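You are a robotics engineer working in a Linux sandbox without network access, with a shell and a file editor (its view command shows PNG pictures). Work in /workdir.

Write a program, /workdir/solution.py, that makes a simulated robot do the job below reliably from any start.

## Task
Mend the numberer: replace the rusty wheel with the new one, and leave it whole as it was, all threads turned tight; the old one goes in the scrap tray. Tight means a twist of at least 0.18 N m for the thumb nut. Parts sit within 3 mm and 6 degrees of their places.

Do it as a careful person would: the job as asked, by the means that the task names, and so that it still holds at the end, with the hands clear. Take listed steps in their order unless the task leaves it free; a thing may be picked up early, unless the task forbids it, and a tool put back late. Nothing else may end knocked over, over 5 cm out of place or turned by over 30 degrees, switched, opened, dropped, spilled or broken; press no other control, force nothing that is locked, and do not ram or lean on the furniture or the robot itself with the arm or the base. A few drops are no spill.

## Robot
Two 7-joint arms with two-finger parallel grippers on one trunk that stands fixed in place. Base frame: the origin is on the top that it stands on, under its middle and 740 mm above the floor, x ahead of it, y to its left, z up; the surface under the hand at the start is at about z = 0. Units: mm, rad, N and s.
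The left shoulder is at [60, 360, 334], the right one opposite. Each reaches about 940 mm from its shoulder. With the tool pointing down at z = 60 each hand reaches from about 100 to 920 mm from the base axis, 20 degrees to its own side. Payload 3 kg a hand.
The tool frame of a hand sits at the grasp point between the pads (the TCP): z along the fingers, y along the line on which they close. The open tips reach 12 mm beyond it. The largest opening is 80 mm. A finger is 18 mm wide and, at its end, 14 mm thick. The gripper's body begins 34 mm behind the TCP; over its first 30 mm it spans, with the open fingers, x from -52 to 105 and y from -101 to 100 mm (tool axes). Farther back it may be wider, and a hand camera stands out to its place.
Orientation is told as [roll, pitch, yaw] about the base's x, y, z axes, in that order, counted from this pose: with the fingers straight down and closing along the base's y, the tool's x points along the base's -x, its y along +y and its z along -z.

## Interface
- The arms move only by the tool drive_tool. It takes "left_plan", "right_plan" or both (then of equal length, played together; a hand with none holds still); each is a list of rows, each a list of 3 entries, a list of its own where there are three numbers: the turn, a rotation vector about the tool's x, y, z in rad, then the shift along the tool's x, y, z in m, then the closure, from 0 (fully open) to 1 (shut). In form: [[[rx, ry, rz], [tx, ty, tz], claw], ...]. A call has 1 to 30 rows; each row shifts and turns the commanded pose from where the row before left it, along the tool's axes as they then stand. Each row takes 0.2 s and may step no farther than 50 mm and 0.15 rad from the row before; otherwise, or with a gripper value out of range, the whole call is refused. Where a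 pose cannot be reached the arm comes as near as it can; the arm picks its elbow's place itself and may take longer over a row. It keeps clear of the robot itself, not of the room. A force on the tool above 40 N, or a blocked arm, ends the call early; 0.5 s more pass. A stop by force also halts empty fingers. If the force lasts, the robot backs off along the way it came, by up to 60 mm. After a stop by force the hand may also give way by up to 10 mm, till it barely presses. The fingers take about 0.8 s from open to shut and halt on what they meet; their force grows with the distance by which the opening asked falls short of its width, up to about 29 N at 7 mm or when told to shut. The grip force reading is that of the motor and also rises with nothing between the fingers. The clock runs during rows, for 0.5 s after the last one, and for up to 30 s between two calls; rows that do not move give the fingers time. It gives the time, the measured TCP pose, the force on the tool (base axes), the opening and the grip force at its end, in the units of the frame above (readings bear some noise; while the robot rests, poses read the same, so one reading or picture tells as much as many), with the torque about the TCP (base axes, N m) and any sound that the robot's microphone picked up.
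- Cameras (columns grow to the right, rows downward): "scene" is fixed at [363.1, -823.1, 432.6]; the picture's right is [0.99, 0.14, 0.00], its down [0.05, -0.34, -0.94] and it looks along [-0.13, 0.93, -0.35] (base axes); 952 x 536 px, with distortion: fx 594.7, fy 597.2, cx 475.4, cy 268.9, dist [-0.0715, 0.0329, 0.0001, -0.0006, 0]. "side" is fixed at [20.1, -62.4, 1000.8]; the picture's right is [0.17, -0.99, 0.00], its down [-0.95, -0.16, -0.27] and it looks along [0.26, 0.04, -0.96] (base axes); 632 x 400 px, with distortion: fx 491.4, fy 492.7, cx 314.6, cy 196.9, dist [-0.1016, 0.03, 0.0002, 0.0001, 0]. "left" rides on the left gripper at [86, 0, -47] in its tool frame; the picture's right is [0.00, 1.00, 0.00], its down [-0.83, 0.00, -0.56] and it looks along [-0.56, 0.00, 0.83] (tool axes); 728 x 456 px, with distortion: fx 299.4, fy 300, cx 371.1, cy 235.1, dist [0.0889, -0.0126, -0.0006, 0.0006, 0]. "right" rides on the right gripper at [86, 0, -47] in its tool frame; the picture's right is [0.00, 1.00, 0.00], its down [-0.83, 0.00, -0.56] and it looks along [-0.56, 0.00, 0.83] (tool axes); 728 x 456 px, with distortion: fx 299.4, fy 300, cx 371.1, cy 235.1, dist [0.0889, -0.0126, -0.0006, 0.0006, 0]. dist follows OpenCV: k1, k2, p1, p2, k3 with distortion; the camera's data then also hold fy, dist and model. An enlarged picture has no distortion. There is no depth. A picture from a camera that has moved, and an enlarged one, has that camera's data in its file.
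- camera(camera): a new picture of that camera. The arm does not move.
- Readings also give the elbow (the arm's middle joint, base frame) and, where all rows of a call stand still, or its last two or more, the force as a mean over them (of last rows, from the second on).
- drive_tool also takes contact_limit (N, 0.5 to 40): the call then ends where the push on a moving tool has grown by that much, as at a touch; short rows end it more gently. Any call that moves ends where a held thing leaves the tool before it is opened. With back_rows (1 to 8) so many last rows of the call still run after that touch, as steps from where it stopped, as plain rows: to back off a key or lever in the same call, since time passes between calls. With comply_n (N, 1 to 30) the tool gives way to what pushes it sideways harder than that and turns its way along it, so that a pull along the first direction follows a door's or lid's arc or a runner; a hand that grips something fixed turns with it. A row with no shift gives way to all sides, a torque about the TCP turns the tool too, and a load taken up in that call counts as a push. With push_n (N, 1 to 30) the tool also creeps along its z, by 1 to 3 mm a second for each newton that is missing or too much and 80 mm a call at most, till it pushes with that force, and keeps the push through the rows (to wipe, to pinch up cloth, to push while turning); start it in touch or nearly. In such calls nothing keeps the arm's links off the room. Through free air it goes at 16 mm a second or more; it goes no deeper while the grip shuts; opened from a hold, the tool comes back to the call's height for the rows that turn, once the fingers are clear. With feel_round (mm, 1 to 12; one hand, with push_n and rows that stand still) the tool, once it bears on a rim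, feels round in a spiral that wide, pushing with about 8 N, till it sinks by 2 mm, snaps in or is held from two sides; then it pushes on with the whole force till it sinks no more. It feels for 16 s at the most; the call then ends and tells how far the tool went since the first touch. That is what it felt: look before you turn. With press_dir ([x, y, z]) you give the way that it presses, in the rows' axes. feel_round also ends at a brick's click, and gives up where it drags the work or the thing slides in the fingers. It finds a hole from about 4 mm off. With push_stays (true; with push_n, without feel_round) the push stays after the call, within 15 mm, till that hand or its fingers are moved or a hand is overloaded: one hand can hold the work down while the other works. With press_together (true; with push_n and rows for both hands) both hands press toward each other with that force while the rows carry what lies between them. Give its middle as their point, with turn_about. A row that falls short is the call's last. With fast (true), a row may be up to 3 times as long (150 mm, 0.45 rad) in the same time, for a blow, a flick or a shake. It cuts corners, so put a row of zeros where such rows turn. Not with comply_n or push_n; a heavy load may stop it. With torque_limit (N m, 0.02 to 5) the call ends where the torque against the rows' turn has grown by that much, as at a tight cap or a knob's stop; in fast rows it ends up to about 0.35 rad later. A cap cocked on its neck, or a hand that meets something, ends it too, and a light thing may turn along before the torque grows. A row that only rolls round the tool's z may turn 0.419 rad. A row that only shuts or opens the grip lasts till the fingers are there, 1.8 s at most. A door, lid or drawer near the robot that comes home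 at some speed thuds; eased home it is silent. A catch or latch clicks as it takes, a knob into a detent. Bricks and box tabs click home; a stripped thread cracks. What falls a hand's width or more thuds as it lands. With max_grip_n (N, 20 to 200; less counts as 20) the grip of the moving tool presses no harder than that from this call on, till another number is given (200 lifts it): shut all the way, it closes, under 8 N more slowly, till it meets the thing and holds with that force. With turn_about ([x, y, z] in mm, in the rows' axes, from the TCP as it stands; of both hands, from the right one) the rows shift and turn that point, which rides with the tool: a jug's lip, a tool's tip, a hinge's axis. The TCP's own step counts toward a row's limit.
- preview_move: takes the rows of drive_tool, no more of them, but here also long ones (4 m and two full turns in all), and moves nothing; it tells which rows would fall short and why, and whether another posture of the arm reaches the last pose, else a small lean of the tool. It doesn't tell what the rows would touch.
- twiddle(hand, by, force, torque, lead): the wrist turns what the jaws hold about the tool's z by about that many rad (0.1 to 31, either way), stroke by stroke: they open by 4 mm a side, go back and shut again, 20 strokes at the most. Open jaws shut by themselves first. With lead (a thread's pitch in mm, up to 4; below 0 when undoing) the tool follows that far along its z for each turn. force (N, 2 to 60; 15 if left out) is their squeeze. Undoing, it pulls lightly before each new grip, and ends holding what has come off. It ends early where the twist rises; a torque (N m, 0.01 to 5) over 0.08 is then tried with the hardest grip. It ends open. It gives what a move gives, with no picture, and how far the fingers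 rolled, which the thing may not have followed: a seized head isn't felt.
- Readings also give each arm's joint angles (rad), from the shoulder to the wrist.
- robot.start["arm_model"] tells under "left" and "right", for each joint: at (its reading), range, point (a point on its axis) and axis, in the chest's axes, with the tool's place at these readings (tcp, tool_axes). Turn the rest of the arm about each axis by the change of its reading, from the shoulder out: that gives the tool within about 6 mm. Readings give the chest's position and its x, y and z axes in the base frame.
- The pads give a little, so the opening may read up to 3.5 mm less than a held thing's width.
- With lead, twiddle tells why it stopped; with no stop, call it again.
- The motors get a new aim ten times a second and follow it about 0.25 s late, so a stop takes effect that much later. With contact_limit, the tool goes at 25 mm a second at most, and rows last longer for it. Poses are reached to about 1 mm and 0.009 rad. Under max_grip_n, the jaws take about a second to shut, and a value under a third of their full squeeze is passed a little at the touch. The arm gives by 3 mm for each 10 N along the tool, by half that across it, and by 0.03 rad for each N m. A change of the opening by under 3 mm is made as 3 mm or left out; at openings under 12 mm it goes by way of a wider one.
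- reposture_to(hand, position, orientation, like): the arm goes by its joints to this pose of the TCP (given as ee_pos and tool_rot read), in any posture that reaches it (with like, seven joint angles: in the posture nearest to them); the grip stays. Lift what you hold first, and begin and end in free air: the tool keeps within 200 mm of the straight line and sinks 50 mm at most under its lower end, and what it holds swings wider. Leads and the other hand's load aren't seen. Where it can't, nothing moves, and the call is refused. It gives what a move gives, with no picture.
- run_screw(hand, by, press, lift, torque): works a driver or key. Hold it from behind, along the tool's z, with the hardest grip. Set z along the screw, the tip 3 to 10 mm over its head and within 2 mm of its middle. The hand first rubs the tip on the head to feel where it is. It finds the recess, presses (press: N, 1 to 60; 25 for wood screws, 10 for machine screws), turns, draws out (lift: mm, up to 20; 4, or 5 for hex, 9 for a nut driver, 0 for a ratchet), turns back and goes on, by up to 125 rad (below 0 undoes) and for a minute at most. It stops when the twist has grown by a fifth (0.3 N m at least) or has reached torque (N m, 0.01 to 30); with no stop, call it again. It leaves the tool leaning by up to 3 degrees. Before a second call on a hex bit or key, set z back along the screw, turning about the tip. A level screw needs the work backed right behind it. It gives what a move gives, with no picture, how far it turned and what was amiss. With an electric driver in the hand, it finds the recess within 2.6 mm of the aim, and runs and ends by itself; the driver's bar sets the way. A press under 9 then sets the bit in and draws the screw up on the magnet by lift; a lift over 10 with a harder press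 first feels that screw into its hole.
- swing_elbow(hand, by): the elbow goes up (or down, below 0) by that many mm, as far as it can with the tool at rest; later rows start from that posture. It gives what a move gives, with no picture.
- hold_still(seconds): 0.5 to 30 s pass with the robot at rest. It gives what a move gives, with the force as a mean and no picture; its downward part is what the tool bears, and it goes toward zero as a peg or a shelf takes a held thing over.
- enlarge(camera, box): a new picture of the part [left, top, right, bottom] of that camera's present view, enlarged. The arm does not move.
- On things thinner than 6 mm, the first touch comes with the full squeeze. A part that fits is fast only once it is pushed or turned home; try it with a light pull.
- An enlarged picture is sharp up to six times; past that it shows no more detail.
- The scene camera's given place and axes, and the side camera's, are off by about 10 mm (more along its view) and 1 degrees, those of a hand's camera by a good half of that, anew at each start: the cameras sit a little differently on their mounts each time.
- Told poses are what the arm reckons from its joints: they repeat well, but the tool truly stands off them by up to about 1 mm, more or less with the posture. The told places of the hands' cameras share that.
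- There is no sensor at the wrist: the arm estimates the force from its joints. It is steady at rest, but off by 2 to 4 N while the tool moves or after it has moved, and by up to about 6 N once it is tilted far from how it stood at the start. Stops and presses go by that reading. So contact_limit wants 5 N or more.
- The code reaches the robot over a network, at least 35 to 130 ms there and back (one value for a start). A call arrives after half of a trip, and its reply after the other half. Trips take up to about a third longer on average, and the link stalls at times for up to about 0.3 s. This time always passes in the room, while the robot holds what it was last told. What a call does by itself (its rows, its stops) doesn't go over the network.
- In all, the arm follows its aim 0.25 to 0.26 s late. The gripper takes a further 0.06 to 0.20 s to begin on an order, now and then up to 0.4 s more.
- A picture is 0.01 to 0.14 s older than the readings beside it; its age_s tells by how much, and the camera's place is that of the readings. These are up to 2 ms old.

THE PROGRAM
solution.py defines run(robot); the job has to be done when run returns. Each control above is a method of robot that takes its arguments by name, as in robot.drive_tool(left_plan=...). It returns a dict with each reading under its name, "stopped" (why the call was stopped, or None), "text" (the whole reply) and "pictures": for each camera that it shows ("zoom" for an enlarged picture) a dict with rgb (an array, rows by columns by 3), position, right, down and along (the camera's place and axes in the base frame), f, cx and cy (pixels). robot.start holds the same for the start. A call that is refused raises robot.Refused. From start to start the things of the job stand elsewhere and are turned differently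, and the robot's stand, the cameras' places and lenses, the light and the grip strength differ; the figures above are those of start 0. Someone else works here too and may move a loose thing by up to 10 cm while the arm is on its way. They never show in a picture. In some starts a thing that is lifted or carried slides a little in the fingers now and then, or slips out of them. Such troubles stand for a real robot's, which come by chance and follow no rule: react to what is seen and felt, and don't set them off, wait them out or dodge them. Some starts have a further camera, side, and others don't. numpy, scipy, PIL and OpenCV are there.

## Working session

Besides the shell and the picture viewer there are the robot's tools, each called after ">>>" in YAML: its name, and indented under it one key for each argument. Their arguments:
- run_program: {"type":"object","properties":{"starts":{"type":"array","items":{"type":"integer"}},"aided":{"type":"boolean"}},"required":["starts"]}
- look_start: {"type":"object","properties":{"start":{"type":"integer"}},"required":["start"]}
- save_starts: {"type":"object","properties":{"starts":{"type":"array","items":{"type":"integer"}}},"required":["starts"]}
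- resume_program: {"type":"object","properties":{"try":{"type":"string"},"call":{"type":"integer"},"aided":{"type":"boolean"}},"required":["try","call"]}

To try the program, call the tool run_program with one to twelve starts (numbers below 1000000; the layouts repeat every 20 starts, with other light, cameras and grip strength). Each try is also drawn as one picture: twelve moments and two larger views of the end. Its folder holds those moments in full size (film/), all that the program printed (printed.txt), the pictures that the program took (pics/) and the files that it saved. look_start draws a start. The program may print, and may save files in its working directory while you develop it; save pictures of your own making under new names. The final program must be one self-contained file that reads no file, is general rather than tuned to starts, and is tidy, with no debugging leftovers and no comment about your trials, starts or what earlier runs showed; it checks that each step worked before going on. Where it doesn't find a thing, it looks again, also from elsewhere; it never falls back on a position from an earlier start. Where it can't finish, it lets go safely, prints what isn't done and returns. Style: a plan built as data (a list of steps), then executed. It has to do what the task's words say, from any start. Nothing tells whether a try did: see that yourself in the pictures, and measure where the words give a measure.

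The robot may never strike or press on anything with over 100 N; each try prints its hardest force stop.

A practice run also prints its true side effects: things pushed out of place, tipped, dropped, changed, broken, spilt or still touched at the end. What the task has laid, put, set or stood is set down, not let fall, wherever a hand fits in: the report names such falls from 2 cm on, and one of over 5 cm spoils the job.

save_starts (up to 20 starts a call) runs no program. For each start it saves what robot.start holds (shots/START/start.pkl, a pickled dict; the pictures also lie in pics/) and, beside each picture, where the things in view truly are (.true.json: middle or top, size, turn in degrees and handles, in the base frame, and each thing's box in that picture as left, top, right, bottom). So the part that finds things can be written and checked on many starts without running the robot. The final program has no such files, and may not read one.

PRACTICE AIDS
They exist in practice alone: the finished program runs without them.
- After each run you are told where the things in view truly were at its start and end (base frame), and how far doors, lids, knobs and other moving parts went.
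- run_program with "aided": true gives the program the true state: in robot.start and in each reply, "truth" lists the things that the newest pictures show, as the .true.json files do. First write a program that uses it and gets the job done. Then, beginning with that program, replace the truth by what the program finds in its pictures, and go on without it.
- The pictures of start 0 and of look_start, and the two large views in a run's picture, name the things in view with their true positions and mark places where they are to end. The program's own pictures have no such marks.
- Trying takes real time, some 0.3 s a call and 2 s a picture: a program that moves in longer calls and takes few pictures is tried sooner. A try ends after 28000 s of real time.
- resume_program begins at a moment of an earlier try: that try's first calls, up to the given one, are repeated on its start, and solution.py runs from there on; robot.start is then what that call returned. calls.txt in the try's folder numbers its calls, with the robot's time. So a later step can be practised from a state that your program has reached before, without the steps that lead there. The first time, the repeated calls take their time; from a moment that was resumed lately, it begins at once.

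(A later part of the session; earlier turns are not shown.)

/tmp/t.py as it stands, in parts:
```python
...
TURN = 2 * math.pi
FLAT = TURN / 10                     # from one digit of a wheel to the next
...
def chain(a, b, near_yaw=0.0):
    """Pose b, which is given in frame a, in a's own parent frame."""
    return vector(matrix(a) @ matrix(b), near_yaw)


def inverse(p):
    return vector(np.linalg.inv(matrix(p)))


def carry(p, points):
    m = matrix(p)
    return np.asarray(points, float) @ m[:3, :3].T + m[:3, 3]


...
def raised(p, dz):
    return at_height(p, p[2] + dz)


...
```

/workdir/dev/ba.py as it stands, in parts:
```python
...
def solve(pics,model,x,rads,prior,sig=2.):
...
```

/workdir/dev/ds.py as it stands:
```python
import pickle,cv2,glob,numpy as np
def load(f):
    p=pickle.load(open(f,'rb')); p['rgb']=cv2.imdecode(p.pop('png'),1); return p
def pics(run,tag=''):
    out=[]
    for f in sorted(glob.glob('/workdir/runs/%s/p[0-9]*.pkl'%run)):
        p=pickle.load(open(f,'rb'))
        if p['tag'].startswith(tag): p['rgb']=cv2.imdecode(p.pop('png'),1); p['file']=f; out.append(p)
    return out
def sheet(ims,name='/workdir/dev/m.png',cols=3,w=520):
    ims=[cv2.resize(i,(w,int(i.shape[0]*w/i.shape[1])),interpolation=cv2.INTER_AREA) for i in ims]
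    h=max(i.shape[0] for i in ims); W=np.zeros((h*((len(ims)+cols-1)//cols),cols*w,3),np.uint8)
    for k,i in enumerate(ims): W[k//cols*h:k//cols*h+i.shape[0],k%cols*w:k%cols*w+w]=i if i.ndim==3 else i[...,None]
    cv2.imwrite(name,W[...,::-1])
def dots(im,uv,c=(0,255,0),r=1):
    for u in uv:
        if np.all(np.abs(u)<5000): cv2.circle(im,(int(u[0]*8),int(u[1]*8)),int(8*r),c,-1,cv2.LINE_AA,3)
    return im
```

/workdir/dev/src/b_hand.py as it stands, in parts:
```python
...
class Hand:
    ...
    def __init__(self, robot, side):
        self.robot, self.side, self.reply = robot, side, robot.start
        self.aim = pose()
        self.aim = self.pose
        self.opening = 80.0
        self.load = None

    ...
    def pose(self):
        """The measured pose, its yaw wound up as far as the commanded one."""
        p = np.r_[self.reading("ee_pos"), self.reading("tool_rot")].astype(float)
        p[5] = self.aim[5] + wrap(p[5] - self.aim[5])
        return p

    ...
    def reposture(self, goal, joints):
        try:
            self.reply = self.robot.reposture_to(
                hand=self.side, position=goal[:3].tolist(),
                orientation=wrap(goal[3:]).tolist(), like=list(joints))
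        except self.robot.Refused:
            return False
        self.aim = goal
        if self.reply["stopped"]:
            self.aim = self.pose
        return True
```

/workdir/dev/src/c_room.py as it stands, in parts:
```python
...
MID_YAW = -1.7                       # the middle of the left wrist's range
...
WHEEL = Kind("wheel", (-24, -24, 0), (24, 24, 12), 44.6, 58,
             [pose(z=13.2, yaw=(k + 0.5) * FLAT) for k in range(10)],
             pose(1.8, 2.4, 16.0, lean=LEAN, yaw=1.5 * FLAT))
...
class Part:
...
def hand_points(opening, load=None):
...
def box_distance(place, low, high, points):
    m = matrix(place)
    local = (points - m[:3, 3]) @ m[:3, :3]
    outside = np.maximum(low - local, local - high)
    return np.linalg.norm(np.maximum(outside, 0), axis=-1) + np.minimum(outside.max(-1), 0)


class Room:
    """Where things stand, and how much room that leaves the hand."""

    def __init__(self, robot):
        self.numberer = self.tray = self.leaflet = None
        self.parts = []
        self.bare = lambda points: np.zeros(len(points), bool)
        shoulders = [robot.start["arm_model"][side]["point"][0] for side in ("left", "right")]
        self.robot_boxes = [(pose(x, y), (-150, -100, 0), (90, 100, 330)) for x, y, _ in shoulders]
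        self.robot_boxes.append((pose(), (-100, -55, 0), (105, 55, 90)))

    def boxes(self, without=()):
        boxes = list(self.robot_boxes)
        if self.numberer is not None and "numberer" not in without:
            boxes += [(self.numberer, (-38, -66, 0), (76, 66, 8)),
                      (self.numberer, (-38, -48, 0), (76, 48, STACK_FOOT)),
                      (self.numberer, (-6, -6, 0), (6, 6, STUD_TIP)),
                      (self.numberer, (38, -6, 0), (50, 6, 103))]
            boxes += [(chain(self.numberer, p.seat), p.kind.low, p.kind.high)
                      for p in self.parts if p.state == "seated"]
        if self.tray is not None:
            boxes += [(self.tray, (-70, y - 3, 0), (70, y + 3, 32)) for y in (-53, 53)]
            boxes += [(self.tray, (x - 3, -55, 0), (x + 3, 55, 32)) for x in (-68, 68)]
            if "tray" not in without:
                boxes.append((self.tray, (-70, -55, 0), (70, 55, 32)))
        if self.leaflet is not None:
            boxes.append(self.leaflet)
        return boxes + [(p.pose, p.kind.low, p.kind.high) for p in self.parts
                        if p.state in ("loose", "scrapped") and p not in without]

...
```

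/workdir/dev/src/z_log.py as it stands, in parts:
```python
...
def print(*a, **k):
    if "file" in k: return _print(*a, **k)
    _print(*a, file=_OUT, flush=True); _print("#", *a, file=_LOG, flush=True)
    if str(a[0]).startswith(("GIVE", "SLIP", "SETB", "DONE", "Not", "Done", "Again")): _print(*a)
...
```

```bash
cd /workdir; grep -B9 -A3 "^# SLIP" runs/019_start8/moves.txt | sed 's/err.*F/F/' | cut -c1-230; for s in 10 11; do echo; grep -B6 -A3 "^# SETBACK" runs/019_start$s/moves.txt | sed 's/err.*F/F/'| cut -c1-130; done; python3 - <<'EOF'
import pickle,glob
for s in (10,11):
    prev=None
    for f in sorted(glob.glob('runs/019_start%d/p*.pkl'%s)):
        p=pickle.load(open(f,'rb'))
        cur=[(t['name'],t['centre'],t['yaw']) for t in p['truth'] if 'centre' in t and t['centre'][2]<17 and t['name']=='wheel']
        if cur!=prev and p['clock']<400: print(s,p['clock'],p['tag'],[c[1:] for c in cur])
        prev=cur
EOF
grep -h "in hand\|insert\|feel\|snug\|nut:" runs/019_start{25,27,9,10,11}/out.txt | cut -c1-60 | paste - - - | column -t -s$'\t' | cut -c1-200
```

```text
367.9 drive [] [350.   0. 200.   0.   0.  -1.] F [0.6, 0.6, -0.3] w 58.4   
368.9 drive [] [350.   0. 200.   0.   0.  -1.] F [0.6, 0.5, -0.2] w 58.4   
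374.8 drive [] [ 298.   -181.    123.2     0.      0.     -3.96] F [0.2, 0.8, -0.1] w 58.4   
376.1 drive [] [ 298.   -181.     48.2     0.      0.     -3.96] F [-2.2, 0.4, 0.0] w 58.4   
376.9 drive [] [ 298.   -181.     29.2     0.      0.     -3.96] F [-1.4, -0.1, 0.7] w 58.4   
379.1 drive ['contact_limit'] [ 298.   -181.     13.2     0.      0.     -3.96] F [-1.6, -0.4, 0.1] w 58.4   
380.9 drive [] [ 298.   -181.     13.2     0.      0.     -3.96] F [-1.5, -0.2, 0.3] w 44.6   
382.3 drive [] [ 298.   -181.     53.2     0.      0.     -3.96] F [-0.9, -0.7, -2.6] w 44.2   [([299.0, -179.0, 41.0], 133.0, 0)]
391.5 drive [] [ 310.8  -219.7    53.8    -0.      0.     -0.32] F [-1.2, -0.2, 1.1] w 33.7 stopped in row 3 (left hand): the held thing left the tool; the commanded pose is now the measured one  
# SLIP the new wheel has left the fingers [ 310.8  -219.7    53.8    -0.      0.     -0.32] stopped in row 3 (left hand): the held thing left the tool; the commanded pose is now the measured one
393.1 drive [] [ 310.8  -219.7    53.8    -0.      0.     -0.32] F [-1.3, -0.2, 1.0] w 57.8   
394.5 drive [] [ 310.8  -219.7   170.     -0.      0.     -0.32] F [-2.0, -0.4, -0.5] w 57.8   
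# STEP fit new wheel 394.5

463.4 drive [] [332.46 -77.48  95.3   -0.     0.66  -2.2 ] F [1.6, 1.7, -0.5] w 58.4   
464.5 drive [] [332.46 -77.48 130.3   -0.     0.66  -2.2 ] F [1.2, 2.5, -1.7] w 58.4   
465.5 drive [] [332.46 -77.48 150.    -0.     0.66  -2.2 ] F [1.7, 2.0, -0.9] w 58.4   
# STEP fit bridge 465.5
466.9 drive [] [332.46 -77.48 150.    -0.     0.66  -2.2 ] F [1.5, 2.0, -1.3] w 44.4   
471.6 drive [] [ 350.   -200.    123.7     0.      0.     -0.63] F [-0.2, 2.5, 0.5] w 44.4   
# SETBACK moved
# STEP fit bridge 471.6
475.9 drive [] [350.    0.  400.    0.    0.6   0. ] F [0.3, 1.0, -0.6] w 44.4   
# found bridge [ 266.19 -200.87    0.5     0.      0.     -0.56]

404.0 drive [] [384.1  -26.7  117.6   -0.01   0.66  -2.2 ] F [0.0, 2.4, 1.2] w 58.1   
405.0 drive [] [384.1  -26.7  150.    -0.01   0.66  -2.2 ] F [0.4, 2.3, 0.3] w 58.1   
# STEP fit wheel 4 405.0
406.1 drive [] [384.1  -26.7  150.    -0.01   0.66  -2.2 ] F [0.4, 2.2, 0.4] w 58.1   
407.9 drive [] [ 409.2  -162.4   126.     -0.      0.66   -2.2 ] F [0.9, 2.0, 1.0] w 58.1   
409.2 drive [] [ 409.2  -162.4    51.     -0.      0.66   -2.2 ] F [0.2, 1.7, 0.7] w 58.1   
# SETBACK moved
# STEP fit wheel 4 409.2
415.7 drive [] [350.    0.  400.    0.    0.6   0. ] F [1.3, 3.5, 2.0] w 58.1   
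# found wheel 4 [ 329.   -191.      0.      0.      0.      3.28]
10 7.2 survey [([199.0, -150.0, 6.0], 82.0)]
10 280.9 put:wheel 4 [([199.0, -150.0, 6.0], 82.0), ([270.0, -259.0, 6.0], -54.0)]
10 308.0 put:wheel 3 [([199.0, -150.0, 6.0], 82.0), ([191.0, 40.0, 6.0], 54.0), ([270.0, -259.0, 6.0], -54.0)]
10 353.1 grip:new wheel [([200.0, -149.0, 6.0], 82.0), ([191.0, 40.0, 6.0], 54.0), ([270.0, -259.0, 6.0], -54.0)]
10 354.6 held:new wheel [([191.0, 40.0, 6.0], 54.0), ([270.0, -259.0, 6.0], -54.0)]
10 369.8 put:new wheel [([472.0, 222.0, 6.0], 54.0), ([191.0, 40.0, 6.0], 54.0), ([270.0, -259.0, 6.0], -54.0)]
10 380.6 grip:new wheel [([471.0, 223.0, 6.0], 54.0), ([191.0, 40.0, 6.0], 54.0), ([270.0, -259.0, 6.0], -54.0)]
10 382.1 held:new wheel [([191.0, 40.0, 6.0], 54.0), ([270.0, -259.0, 6.0], -54.0)]
11 8.0 survey [([274.0, -277.0, 6.0], 91.0)]
11 274.6 put:wheel 4 [([274.0, -277.0, 6.0], 91.0), ([411.0, -160.0, 6.0], -90.0)]
11 295.2 put:wheel 3 [([274.0, -277.0, 6.0], 91.0), ([352.0, 140.0, 6.0], -90.0), ([411.0, -160.0, 6.0], -90.0)]
11 337.6 grip:new wheel [([274.0, -275.0, 6.0], 91.0), ([352.0, 140.0, 6.0], -90.0), ([411.0, -160.0, 6.0], -90.0)]
11 339.0 held:new wheel [([352.0, 140.0, 6.0], -90.0), ([411.0, -160.0, 6.0], -90.0)]
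11 352.1 put:new wheel [([232.0, 60.0, 6.0], -54.0), ([352.0, 140.0, 6.0], -90.0), ([411.0, -160.0, 6.0], -90.0)]
11 363.3 grip:new wheel [([233.0, 59.0, 6.0], -54.0), ([352.0, 140.0, 6.0], -90.0), ([411.0, -160.0, 6.0], -90.0)]
11 364.7 held:new wheel [([352.0, 140.0, 6.0], -90.0), ([411.0, -160.0, 6.0], -90.0)]
11 391.2 held:wheel 3 [([411.0, -160.0, 6.0], -90.0)]bash: column: command not found
```

```bash
cd /workdir/dev/src && python3 - <<'EOF'
s=open('c_room.py').read()
a=s.index("        shoulders = "); b=s.index("    def boxes")
s=s[:a]+"\n"+s[b:]
s=s.replace("boxes = list(self.robot_boxes)","boxes = []").replace("def __init__(self, robot):\n        self.numberer","def __init__(self):\n        self.numberer")
open('c_room.py','w').write(s)
EOF
cat a_core.py b_hand.py c_room.py > /tmp/t.py && cat >> /tmp/t.py <<'EOF'
room=Room(); room.numberer=pose(385,-75); room.tray=pose(469,200,yaw=-1.6)
room.leaflet=(chain(pose(659,-55,yaw=math.radians(-4)), pose(-97, lean=-math.pi/3)), (0,-212,-400), (330,212,0))
room.parts=[Part('w',WHEEL,pose(z=30+12*k)) for k in range(2)]+[Part('w',WHEEL,None,'loose',pose(410,-200))]
p=pose(500,-72,yaw=math.radians(62+270))
for op in (58,54):
 for lean in (0,.15,.3):
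  for k in range(10):
    g=chain(p,pose(z=13.2+lean*5,lean=lean,yaw=(k+.5)*FLAT),MID_YAW)
    pts=np.vstack([carry(raised(g,dz),hand_points(op)) for dz in (0,10,25,50,90,130)])
    d=[box_distance(*b,pts).min() for b in room.boxes()]
    print('%.1f:%.0f(%d)'%(g[5],min(d),np.argmin(d)),end=' ')
  print()
EOF
python3 /tmp/t.py; cd /workdir; grep -h "insert\|feel\|nut:" runs/019_start{25,27,9,10,11}/out.txt | cut -c1-50 | tr '\n' ';' | sed 's/  */ /g'; grep -h "in hand" runs/019_start*/out.txt | awk '{print}' | cut -c14- | tr '\n' ';' | sed 's/  */ /g' | cut -c1-1500
```

```text
-0.2:-3(2) 0.5:-1(5) 1.1:-11(11) -4.6:-13(11) -3.9:-7(1) -3.3:-10(11) -2.7:-5(11) -2.1:-11(11) -1.4:-13(11) -0.8:-7(1) 
-0.2:-2(3) 0.5:0(3) 1.1:-14(11) -4.6:-10(11) -3.9:-8(1) -3.3:-1(3) -2.7:3(3) -2.1:-8(1) -1.4:-15(11) -0.8:-5(1) 
-0.2:-5(11) 0.5:-23(11) 1.1:-17(11) -4.6:-9(1) -3.9:-9(1) -3.3:-4(3) -2.7:2(1) -2.1:-9(1) -1.4:-18(11) -0.8:-21(11) 
-0.2:-3(2) 0.5:-1(5) 1.1:-11(11) -4.6:-13(11) -3.9:-7(1) -3.3:-10(11) -2.7:-5(11) -2.1:-11(11) -1.4:-13(11) -0.8:-7(1) 
-0.2:-2(3) 0.5:0(3) 1.1:-14(11) -4.6:-10(11) -3.9:-8(1) -3.3:-1(3) -2.7:3(3) -2.1:-8(1) -1.4:-15(11) -0.8:-5(1) 
-0.2:-5(11) 0.5:-23(11) 1.1:-17(11) -4.6:-9(1) -3.9:-8(1) -3.3:-4(3) -2.7:2(1) -2.1:-9(1) -1.4:-18(11) -0.8:-21(11) 
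 insert -0.1 [0.6 0.5]; insert -0.1 [-0.2 -0.3]; insert 0.0 [-0.1 0. ]; insert 0.1 [-0.59 -0.36]; insert -1.0 [-0.3 -0.1]; nut: the twist at the wrist rose to the torque a; insert 36.8 [0.57 0.29]; feel -0.4 [-0.83 -0.11]; insert 24.7 [0.13 0.14]; feel 0.1 [-1.27 0.24]; insert -0.2 [ 0.08 -0.01]; insert 0.1 [-0.2 -0.7]; insert -1.0 [-0.42 0.32]; nut: the twist at the wrist rose to the torque a; insert 0.1 [0.4 0.4]; insert 24.5 [-0.46 0.28]; feel -0.0 [-1.06 0.58]; insert 0.3 [0.27 0.42]; insert -0.0 [ 0.3 -0.2]; insert -1.0 [0.19 0.5 ]; nut: the twist at the wrist rose to the torque a; insert 36.8 [0.22 0.14]; feel -0.0 [-1.48 -0.26]; insert -0.1 [-0.65 -0.49]; insert 1.3 [ 0.14 -0.02]; insert -0.0 [ 0.5 -0.33]; insert -0.7 [-0.32 -0.57]; nut: the twist at the wrist rose to the torque a; insert -0.0 [0.16 0.9 ]; insert 0.2 [0.3 0.4]; insert -0.1 [0.6 0.3]; insert -0.1 [ 0.3 -0.2]; insert -0.7 [-0. -0.3]; nut: the twist at the wrist rose to the torque a; [-1.09 -0. -0.01 0. 0. -0.01]; [-0.8 -1.02 0.2 -0. -0. 0. ]; [ 0.84 0.62 -1.51 0.04 -0.01 -0. ]; [ 0.02 0.5 0.48 -0. -0. -0. ]; [-0.87 0.82 -0.5 -0. -0. 0.2 ]; [-0.28 1.23 -0.5 0. 0. 0. ]; [ 0.33 -0.17 -0.1 0. 0. -0. ]; [ 0.6 -0.34 -0.29 -0. -0. 0. ]; [ 0.2 0.53 0.4 0. 0. -0. ]; [-0.23 -0.42 -0.2 -0. 0. 0. ]; [-2.74 0.26 -0.1 -0. -0. 0. ]; [-0.39 -0.29 -0.1 0. -0. -0. ]; [ 0.08 -0.08 -0.2 0. 0. -0. ]; [ 0.43 0.95 -0.46 0. -0. 0. ]; [-0.77 0.26 0.5 -0. -0. -0.01]; [-1.12 -0.54 0.11 -0. -0. -0. ]; [-0.74 -0.15 -0.41 0. -0. 0. ]; [ 0.07 -0.55 -0.01 0. 0. -0. ]; [-0. 0.7 -0.4 0. 0. 0. ]; [-0.55 0.1 -0.3 0.02 -0.01 -0. ]; [ 0.82 -0.02 -0.8 -0. -0. 0. ]; [-0.79 0.12 -0.29 -0. 0. 0.01]; [-0.48 0.67 -0.01 0. -0. 0. ]; [-0.27 0.3 -0.04 0. -0. 0. ]; [ 0.77 -0.06 -0.3 0. -0. 0. ];
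```

```bash
cd /workdir/dev && python3 - <<'EOF'
from ds import *
import os
ims=[]
for r in sorted(glob.glob('/workdir/runs/016*')+glob.glob('/workdir/runs/019*')):
    if 'start5' in r or r.endswith('start23') or r.endswith('start7') : continue
    P=pics(os.path.basename(r),'survey'); ims.append(P[0]['rgb'])
ims.append(P[1]['rgb'])
sheet(ims[:12],cols=3,w=520)
EOF
```

```text
(no output)
```

View /workdir/dev/m.png

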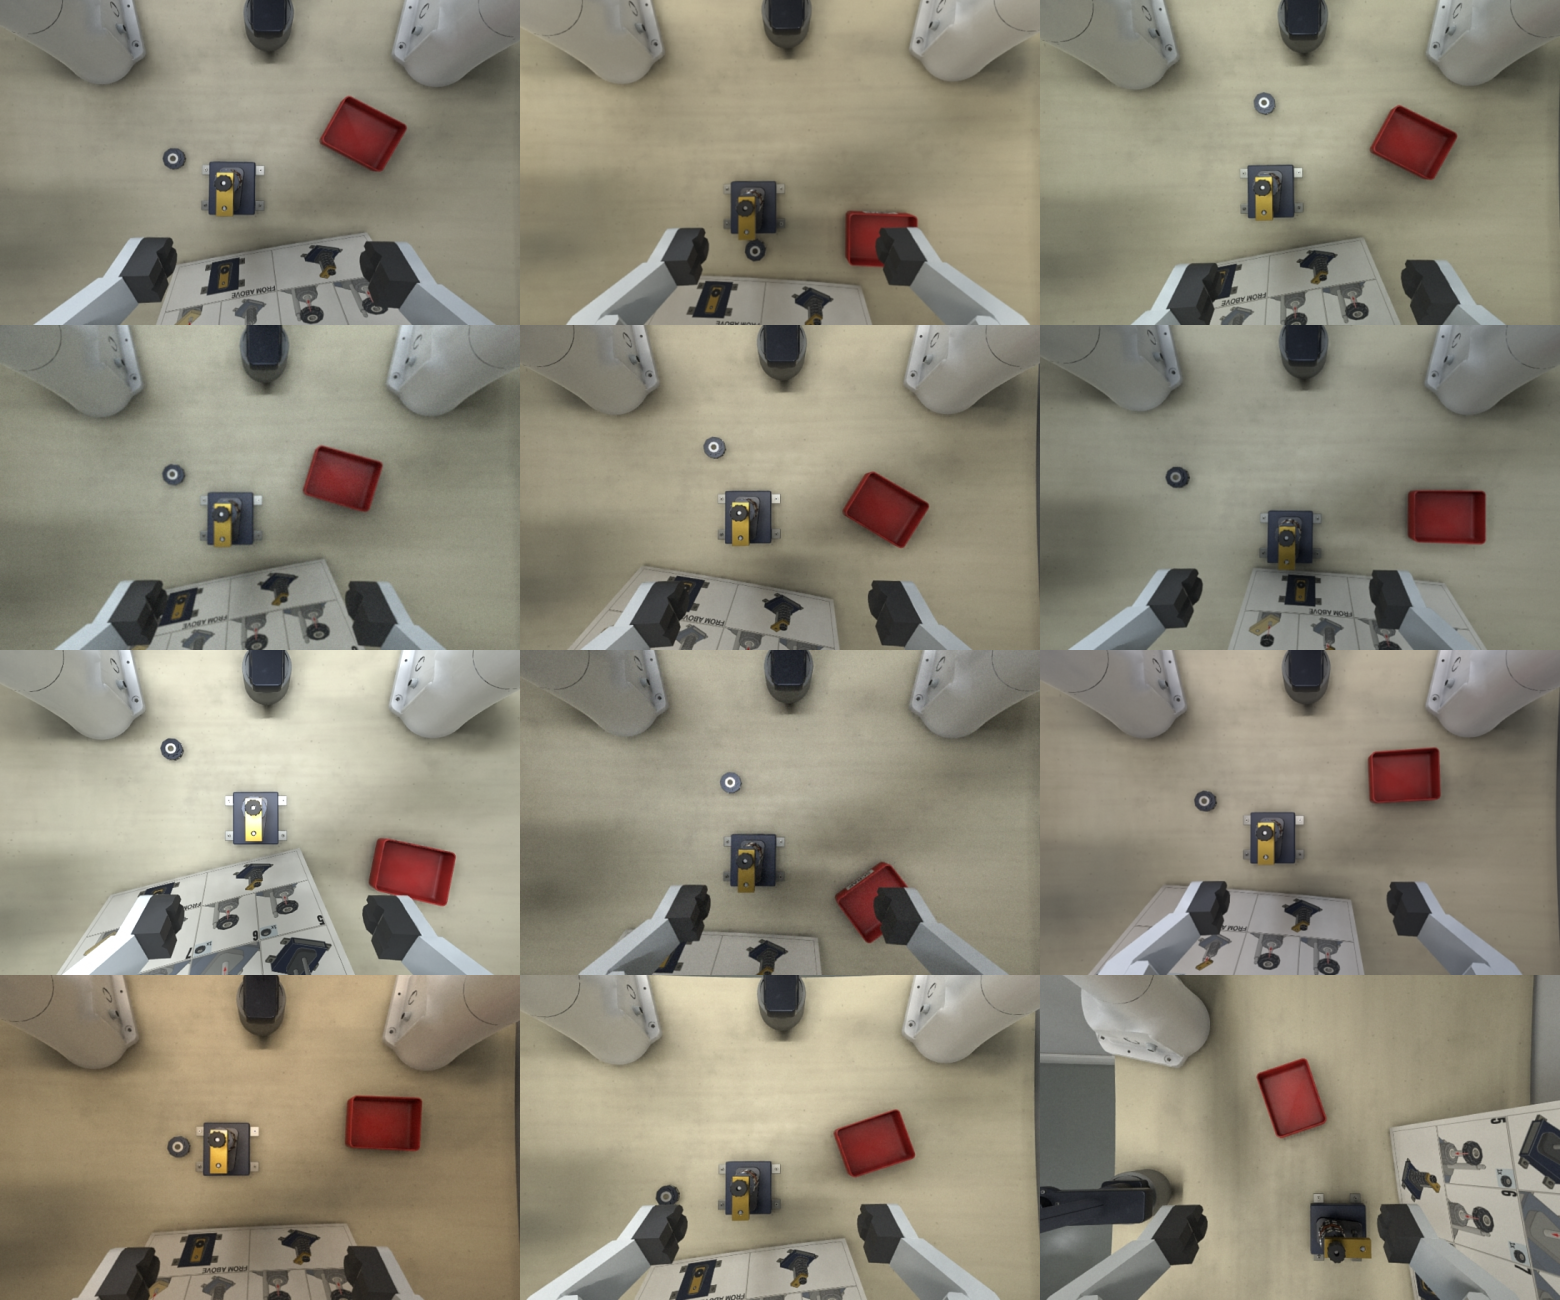

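```bash
cd /workdir/dev/src && cat > d_vision.py <<'EOF'
# ---------------------------------------------------------------- shapes as a camera sees them

def polygon(radius, corners, turn=0.0, x=0.0):
    angles = turn + np.arange(corners) * TURN / corners
    return np.c_[x + radius * np.cos(angles), radius * np.sin(angles)]


def rectangle(x0, x1, y0, y1):
    return np.array([[x0, y0], [x1, y0], [x1, y1], [x0, y1]], float)


class Solid:
    """A convex prism with circles (x, radius, z) on its top and on its underside."""

    def __init__(self, outline, low, high, top=(), under=(), creases=False, spacing=2.0):
        sides = np.roll(outline, -1, 0) - outline
        lengths = np.linalg.norm(sides, axis=1)
        along = np.c_[sides / lengths[:, None], 0 * lengths]
        outward = np.cross(along, [0, 0, 1])
        self.normals = np.vstack([[0, 0, -1], [0, 0, 1], outward])
        self.offsets = np.r_[-low, high, (outward[:, :2] * outline).sum(1)]
        self.creases = creases

        def spread(length):
            n = max(1, round(length / spacing))
            return (np.arange(n) + 0.5) / n

        edges = []                   # point, direction, the two faces that meet there
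        for i, (corner, side) in enumerate(zip(outline, sides)):
            for face, z in enumerate((low, high)):
                edges += [[*(corner + t * side), z, *along[i], face, i + 2] for t in spread(lengths[i])]
            before = (i - 1) % len(outline)
            edges += [[*corner, low + t * (high - low), 0, 0, 1, before + 2, i + 2] for t in spread(high - low)]
        for face, circles in enumerate((under, top)):
            for x, r, z in circles:
                edges += [[x + r * math.cos(a), r * math.sin(a), z, -math.sin(a), math.cos(a), 0, face, -1]
                          for a in TURN * spread(1.5 * TURN * r)]
        edges = np.array(edges)
        self.points, self.tangents, self.faces = edges[:, :3], edges[:, 3:6], edges[:, 6:].astype(int)

    def edges(self, eye):
        facing = np.r_[self.normals @ eye > self.offsets, False][self.faces]
        shown = facing.any(1) if self.creases else facing[:, 0] != facing[:, 1]
        return self.points[shown], self.tangents[shown]

    def hides(self, points, eye):
        room = self.offsets - points @ self.normals.T
        rate = (eye - points) @ self.normals.T
        share = room / np.where(np.abs(rate) < 1e-9, 1e-9, rate)
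        enter = np.where(rate < 0, share, 0).max(1)
        leave = np.where(rate >= 0, share, 1).min(1)
        return (leave - np.maximum(enter, 0)) * np.linalg.norm(eye - points, axis=1) > 0.5


DECAGON = polygon(24.0, 10, FLAT / 2)
WHEEL_SHAPE = [Solid(DECAGON, 0.3, 8.4, top=[(0, 11.0, 12.0), (0, 6.4, 12.0)], under=[(0, 6.4, 0.0)])]
BRIDGE_HOLES = (0.0, 44.0)
BRIDGE_SHAPE = [Solid(rectangle(-18, 60, -15, 15), 0, 9, creases=True,
                      top=[(x, 4.5, 9.0) for x in BRIDGE_HOLES], under=[(x, 4.5, 0.0) for x in BRIDGE_HOLES])]
NUT_SHAPE = [Solid(polygon(14.6, 24), 5, 16.5, top=[(0, 4.2, 17.0)], under=[(0, 4.2, 0.0)])]
BASE_SHAPE = [Solid(rectangle(-35, 75, -47, 47), 3, 20, spacing=4)]
TRAY_SHAPE = [Solid(rectangle(-70, 70, -55, 55), 0, 32, spacing=6)]


def finger_shapes(width):
    return [Solid(rectangle(-11, 11, *sorted((side * (width / 2 - 1), side * (width / 2 + thick)))),
                  low, high, spacing=50)
            for side in (-1, 1) for thick, low, high in ((16, -13, 12), (30, 12, 60))]


# ---------------------------------------------------------------- pictures

class View:
    """An undistorted picture of the hand's camera, with the hand as it stood."""

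    def __init__(self, picture, hand_pose, width, mount):
        self.rgb = picture["rgb"]
        self.told = np.column_stack([picture[axis] for axis in ("right", "down", "along")])
        self.told_position = np.array(picture["position"], float)
        self.f, self.centre = picture["f"], np.array([picture["cx"], picture["cy"]])
        self.size = np.array(self.rgb.shape[1::-1])
        self.mount = mount           # shift (mm) and turn (mrad) of the camera from its told place
        self.fingers = (finger_shapes(width), hand_pose)
        self.smooth = cv2.GaussianBlur(16 * np.sqrt(self.rgb.astype(np.float32) + 8), (0, 0), 1.0)
        gx, gy = (cv2.Sobel(self.smooth, -1, *order, scale=1 / 8) for order in ((1, 0), (0, 1)))
        xx, yy, xy = ((a * b).mean(2) for a, b in ((gx, gx), (gy, gy), (gx, gy)))
        self.grain = np.dstack([xx - yy, 2 * xy]) / (xx + yy + 2.0 ** 2)[..., None]

    def camera(self, mount=None):
        mount = self.mount if mount is None else mount
        return (self.told_position + self.told @ mount[:3],
                self.told @ Rotation.from_rotvec(mount[3:] / 1000).as_matrix())

    @property
    def eye(self):
        return self.camera()[0]

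    def project(self, points, mount=None):
        eye, axes = self.camera(mount)
        local = (np.asarray(points, float) - eye) @ axes
        return self.centre + self.f * local[..., :2] / np.maximum(local[..., 2:], 1)

    def rays(self, pixels):
        flat = (np.asarray(pixels, float) - self.centre) / self.f
        return np.concatenate([flat, np.ones_like(flat[..., :1])], -1) @ self.camera()[1].T

    def ground(self, pixels, z=0.0):
        rays = self.rays(pixels)
        return self.eye + rays * (z - self.eye[2]) / np.minimum(rays[..., 2:], -1e-3)

    def scale(self, point):
        """Pixels per mm at that point."""
        return self.f / ((point - self.eye) @ self.camera()[1][:, 2])

    def shows(self, points, others=()):
        """Which points lie in the picture, hidden neither by the fingers nor by the others."""
        pixels = self.project(points)
        shown = ((pixels > 3) & (pixels < self.size - 4)).all(1)
        for shape, place in (self.fingers, *others):
            back = inverse(place)
            local, eye = carry(back, points), carry(back, self.eye)
            for solid in shape:
                shown &= ~solid.hides(local, eye)
        return shown

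    def edges(self, shape, place, others=()):
        """The points and directions of the shape's edges that show, in the shape's frame."""
        eye = carry(inverse(place), self.eye)
        points, tangents = map(np.vstack, zip(*(solid.edges(eye) for solid in shape)))
        shown = self.shows(carry(place, points), others)
        return points[shown], tangents[shown]

    def trace(self, place, points, tangents):
        """Those edges in the picture: pixels and unit normals."""
        pixels = self.project(carry(place, points))
        along = self.project(carry(place, points + 0.1 * tangents)) - pixels
        along /= np.linalg.norm(along, axis=1, keepdims=True) + 1e-9
        return pixels, along[:, ::-1] * [1, -1]

    def nearest_edges(self, pixels, normals, reach):
        """Where the picture has an edge within reach along each normal, and whether it has one."""
        steps = np.arange(-reach - 1, reach + 2.0)
        across = normals[:, ::-1] * [1, -1]
        profile = np.mean([sample(self.smooth, (pixels + s * across)[:, None] + steps[:, None] * normals[:, None])
                           for s in (-2, 0, 2)], 0)
        slope = np.linalg.norm(profile[:, 2:] - profile[:, :-2], axis=-1)
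        steps = steps[1:-1]
        peak = np.zeros_like(slope, bool)
        peak[:, 1:-1] = (slope[:, 1:-1] >= slope[:, :-2]) & (slope[:, 1:-1] > slope[:, 2:])
        best = (peak * np.sqrt(slope) * np.exp(-0.7 * (steps / reach) ** 2)).argmax(1).clip(1, len(steps) - 2)
        rows = np.arange(len(best))
        a, b, c = (slope[rows, best + k] for k in (-1, 0, 1))
        offset = steps[best] + np.clip((a - c) / np.minimum(2 * (a - 2 * b + c), -1e-6), -1, 1)
        return pixels + offset[:, None] * normals, peak[rows, best] & (b > 5)

    def agreement(self, shape, place, others=()):
        """For each edge point that shows, how well (up to 1) the picture has such an edge."""
        pixels, normals = self.trace(place, *self.edges(shape, place, others))
        if not len(pixels):
            return np.zeros(0)
        found, there = self.nearest_edges(pixels, normals, 3)
        return there * (sample(self.grain, found) * doubled(normals)).sum(1).clip(0)

    def slide(self, shape, place, radius, others=()):
        """Shift the shape level by up to radius, to where it fits best: (score, new place)."""
        points, tangents = self.edges(shape, place, others)
        if len(points) < 12:
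            return 0.0, place
        pixels, normals = self.trace(place, points, tangents)
        middle = carry(place, points.mean(0))
        shrink = min(1.0, 1.6 / self.scale(middle))
        reach = int(radius * self.scale(middle) * shrink) + 1
        field = cv2.resize(self.grain, None, fx=shrink, fy=shrink, interpolation=cv2.INTER_AREA)
        field = np.pad(cv2.GaussianBlur(field, (0, 0), 0.8), ((reach + 1,) * 2, (reach + 1,) * 2, (0, 0)))
        scores = np.zeros((2 * reach + 1,) * 2)
        for (u, v), way in zip(((pixels + 0.5) * shrink).astype(int) + 1, doubled(normals)):
            scores += field[v:v + 2 * reach + 1, u:u + 2 * reach + 1] @ way
        v, u = np.unravel_index(scores.argmax(), scores.shape)
        moved = self.ground(self.project(middle) + (np.array([u, v]) - reach) / shrink, middle[2])
        return scores.max() / len(points), place + pose(*(moved - middle))

    def colours(self, points):
        return sample(self.rgb, self.project(points)).astype(float)


def sample(image, pixels):
    flat = pixels.reshape(-1, 1, 2).astype(np.float32)
    values = np.vstack([cv2.remap(image, flat[i:i + 30000], None, cv2.INTER_LINEAR, borderMode=cv2.BORDER_REPLICATE)
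                        for i in range(0, len(flat), 30000)])
    return values.reshape(*pixels.shape[:-1], -1)


def doubled(normals):
    """Directions by twice their angle, so that opposite ones are the same."""
    return np.c_[normals[:, 0] ** 2 - normals[:, 1] ** 2, 2 * normals[:, 0] * normals[:, 1]]


def settle(x, spread, sightings, reaches):
    """Fit the numbers x, known to about spread, so that shapes lie on the edges in pictures.

    sightings(x) lists (view, mount, shape, place, others). The search along the edges narrows
    through reaches, in pixels.
    """
    first, x, spread = np.array(x, float), np.array(x, float), np.array(spread, float)
    for reach in reaches:
        matches = []
        for view, mount, shape, place, others in sightings(x):
            view.mount = mount
            points, tangents = view.edges(shape, place, others)
            pixels, normals = view.trace(place, points, tangents)
            found, there = view.nearest_edges(pixels, normals, reach) if len(points) else (pixels, [])
            matches.append((points[there], found[there], normals[there]))

        def misses(x):
            return np.concatenate([
                ((view.project(carry(place, points), mount) - found) * normals).sum(1)
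                for (view, mount, _, place, _), (points, found, normals) in zip(sightings(x), matches)])

        miss = misses(x)
        slopes = np.column_stack([(misses(x + 1e-3 * row) - miss) / 1e-3 for row in np.diag(spread)])
        step = np.zeros(len(x))
        for _ in range(8):
            weights = 0.25 / (1 + ((miss + slopes @ step) / max(0.8, reach / 4)) ** 2)
            step = np.linalg.solve(slopes.T @ (slopes * weights[:, None]) + np.eye(len(x)),
                                   -slopes.T @ (weights * miss) - (x - first) / spread)
        x += step * spread
    return x


EOF
cat > /workdir/dev/vlib.py <<'EOF'
import sys,os,time; sys.path.insert(0,'/workdir/dev')
from ds import *
for f in ('a_core','b_hand','c_room','d_vision','d_eyes'):
    if os.path.exists('/workdir/dev/src/%s.py'%f): exec(compile(open('/workdir/dev/src/%s.py'%f).read(),f,'exec'))
np.set_printoptions(precision=2,suppress=True,linewidth=220)
def view(p,mount):
    if 'dist' in p and p['dist'] is not None:
        K=np.array([[p['f'],0,p['cx']],[0,p['fy'],p['cy']],[0,0,1]]); K2=K.copy(); K2[1,1]=p['f']
        p=dict(p,rgb=cv2.undistort(p['rgb'],K,np.array(p['dist']),None,K2))
    v=View(p,p['hand'],p['width'],np.array(mount,float)); v.p=p; return v
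def tposes(p,name):
    out=[]
    for t in p['truth']:
        if t['name']==name and 'centre' in t:
            c=np.array(t['centre']); yaw=math.radians(t['yaw'])
            if 'wheel' in name: q=pose(*(c-[0,0,6]),yaw=yaw+1.5*math.pi)
            elif 'bridge' in name: q=chain(pose(*c,yaw=yaw+math.pi/2),pose(-21,0,-4.5))
            elif 'nut' in name: q=pose(*(c-[0,0,8.5]),yaw=yaw)
            else: q=pose(*c[:2],yaw=yaw)
            out.append(q)
    return out
def overlay(v,items,im=None,r=1):
    im=v.rgb.copy() if im is None else im
    for shape,place,*o in items: dots(im,v.project(carry(place,v.edges(shape,place,o[0] if o else ())[0])),r=r)
    return im
RUNS=[os.path.basename(r) for r in sorted(glob.glob('/workdir/runs/016*')+glob.glob('/workdir/runs/019*')) if not r.endswith('016_start5')]
EOF
cd /workdir/dev && cat > t1.py <<'EOF'
from vlib import *
def things(N): return (BRIDGE_SHAPE,chain(N,pose(z=91))),(NUT_SHAPE,chain(N,pose(z=100)))
ims=[]; M={}
for run in RUNS:
    P=pics(run,'cal'); V=[view(p,np.zeros(6)) for p in P]; N=pose(*tposes(P[0],'thumb nut')[0][:2]); t=time.time()
    N0=N+pose(5,-4,yaw=.02)
    pts=[];sc=[]
    for v in V:
        b,n=things(N0); s,pl=v.slide(*b,22,[n]); pts.append(v.project(carry(pl,[21,0,9]))); sc.append(s)
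    from scipy.optimize import least_squares
    f=lambda x: np.r_[np.concatenate([(v.project(carry(N0+pose(*x[6:]),[21,0,100]),x[:6])-q)/v.scale(carry(N0,[21,0,100])) for v,q in zip(V,pts)])/.7, x/[5,5,6,9,9,9,10,10]]
    x=least_squares(f,np.zeros(8),loss='soft_l1').x
    def S(x):
        Nn=N0+pose(x[6],x[7],x[8],yaw=x[9]); out=[]
        for i,v in enumerate(V):
            b,n=things(Nn+pose(*x[10+3*i:13+3*i])); out+=[(v,x[:6],*b,[n]),(v,x[:6],*n,[])]
        return out
    x=settle(np.r_[x,0,0,np.zeros(18)],np.r_[5,5,6,9,9,9,10,10,.5,.05,np.full(18,.25)],S,[14,10,7,5,3,3])
    M[run]=x[:6]
    print(run,np.array(sc),x[:6],'err',(N0+pose(x[6],x[7],x[8],yaw=x[9])-N)[[0,1,2,5]]*[1,1,1,1000],'agree',np.array([v.agreement(s,p,o).mean() for v,m,s,p,o in S(x)][::2]),'%.1fs'%(time.time()-t))
    if run.endswith(('start12','start6')):
        for i,v in enumerate(V): ims.append(overlay(v,[s[2:] for s in S(x)[2*i:2*i+2]]+[(BASE_SHAPE,N)],r=1.3))
sheet(ims); pickle.dump(M,open('mounts.pkl','wb'))
EOF
python3 t1.py
```

```text
016_start2 [0.42 0.35 0.32 0.47 0.55 0.55] [-0.94  3.04  3.6   1.12 -6.74 -9.34] err [ 0.33 -0.15 -0.67 -2.97] agree [0.77 0.79 0.84 0.8  0.8  0.7 ] 0.6s
016_start3 [0.53 0.34 0.49 0.35 0.49 0.48] [ -2.1    3.78  -4.9  -14.38  -6.01  11.26] err [ 0.15  0.43 -0.75 -5.17] agree [0.78 0.81 0.84 0.78 0.77 0.76] 0.5s
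016_start4 [0.58 0.44 0.53 0.47 0.65 0.63] [-2.72 -7.58  1.44 -8.76  8.8  14.93] err [ 0.29  0.17 -0.29 -0.57] agree [0.79 0.84 0.86 0.81 0.76 0.78] 0.5s
016_start6 [0.52 0.53 0.49 0.43 0.62 0.6 ] [ 4.07 -4.41  0.11  2.32 -2.57 -2.38] err [ 0.33  0.02 -0.41  2.83] agree [0.77 0.81 0.84 0.81 0.81 0.7 ] 0.4s
016_start7 [0.55 0.54 0.59 0.39 0.59 0.59] [ 2.34 -4.85 -1.58  0.86  3.97  5.29] err [ 0.36  0.15 -0.25  1.93] agree [0.78 0.79 0.84 0.79 0.76 0.7 ] 0.5s
019_start10 [0.54 0.46 0.52 0.43 0.61 0.61] [ 1.98 -5.12  1.14 -2.67  7.04  1.31] err [-0.   -0.21 -0.64  5.3 ] agree [0.8  0.82 0.86 0.81 0.79 0.74] 0.5s
019_start11 [0.46 0.47 0.41 0.28 0.49 0.4 ] [ 9.44 -3.14 -5.55 -6.47 -3.56 -3.33] err [ 0.76  0.03 -0.37 -4.94] agree [0.77 0.75 0.85 0.79 0.81 0.72] 0.4s
019_start12 [0.57 0.33 0.48 0.43 0.57 0.62] [-3.3   0.59  0.46  7.51 -0.92  2.36] err [ 0.03 -0.07 -0.33 -1.68] agree [0.81 0.78 0.85 0.83 0.76 0.78] 0.4s
019_start23 [0.52 0.42 0.5  0.32 0.52 0.49] [ -0.37  -1.11  -5.17 -10.87 -12.26   4.91] err [-0.56 -0.13 -0.2   3.42] agree [0.76 0.8  0.85 0.79 0.83 0.77] 0.4s
019_start25 [0.46 0.39 0.42 0.29 0.4  0.45] [ -2.82  -0.97  -7.23 -13.27  -4.19   0.47] err [-0.12 -0.06 -0.76 -6.92] agree [0.78 0.8  0.86 0.79 0.69 0.76] 0.4s
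019_start27 [0.39 0.38 0.35 0.27 0.43 0.37] [ -0.54   1.26 -11.87  -3.58  -6.84   5.04] err [ 0.04 -0.27 -0.6  -2.53] agree [0.78 0.81 0.85 0.79 0.8  0.72] 0.4s
019_start8 [0.42 0.46 0.46 0.44 0.65 0.6 ] [ 5.41 -9.71  2.81  8.51  6.53  8.02] err [-0.58 -0.45 -0.87 -8.69] agree [0.76 0.82 0.85 0.8  0.82 0.75] 0.4s
019_start9 [0.54 0.43 0.43 0.33 0.54 0.45] [ 6.5   6.08 -4.35 12.12 -2.24  7.23] err [ 0.63  0.11 -0.49 -2.11] agree [0.78 0.8  0.85 0.8  0.81 0.86] 0.4s
```

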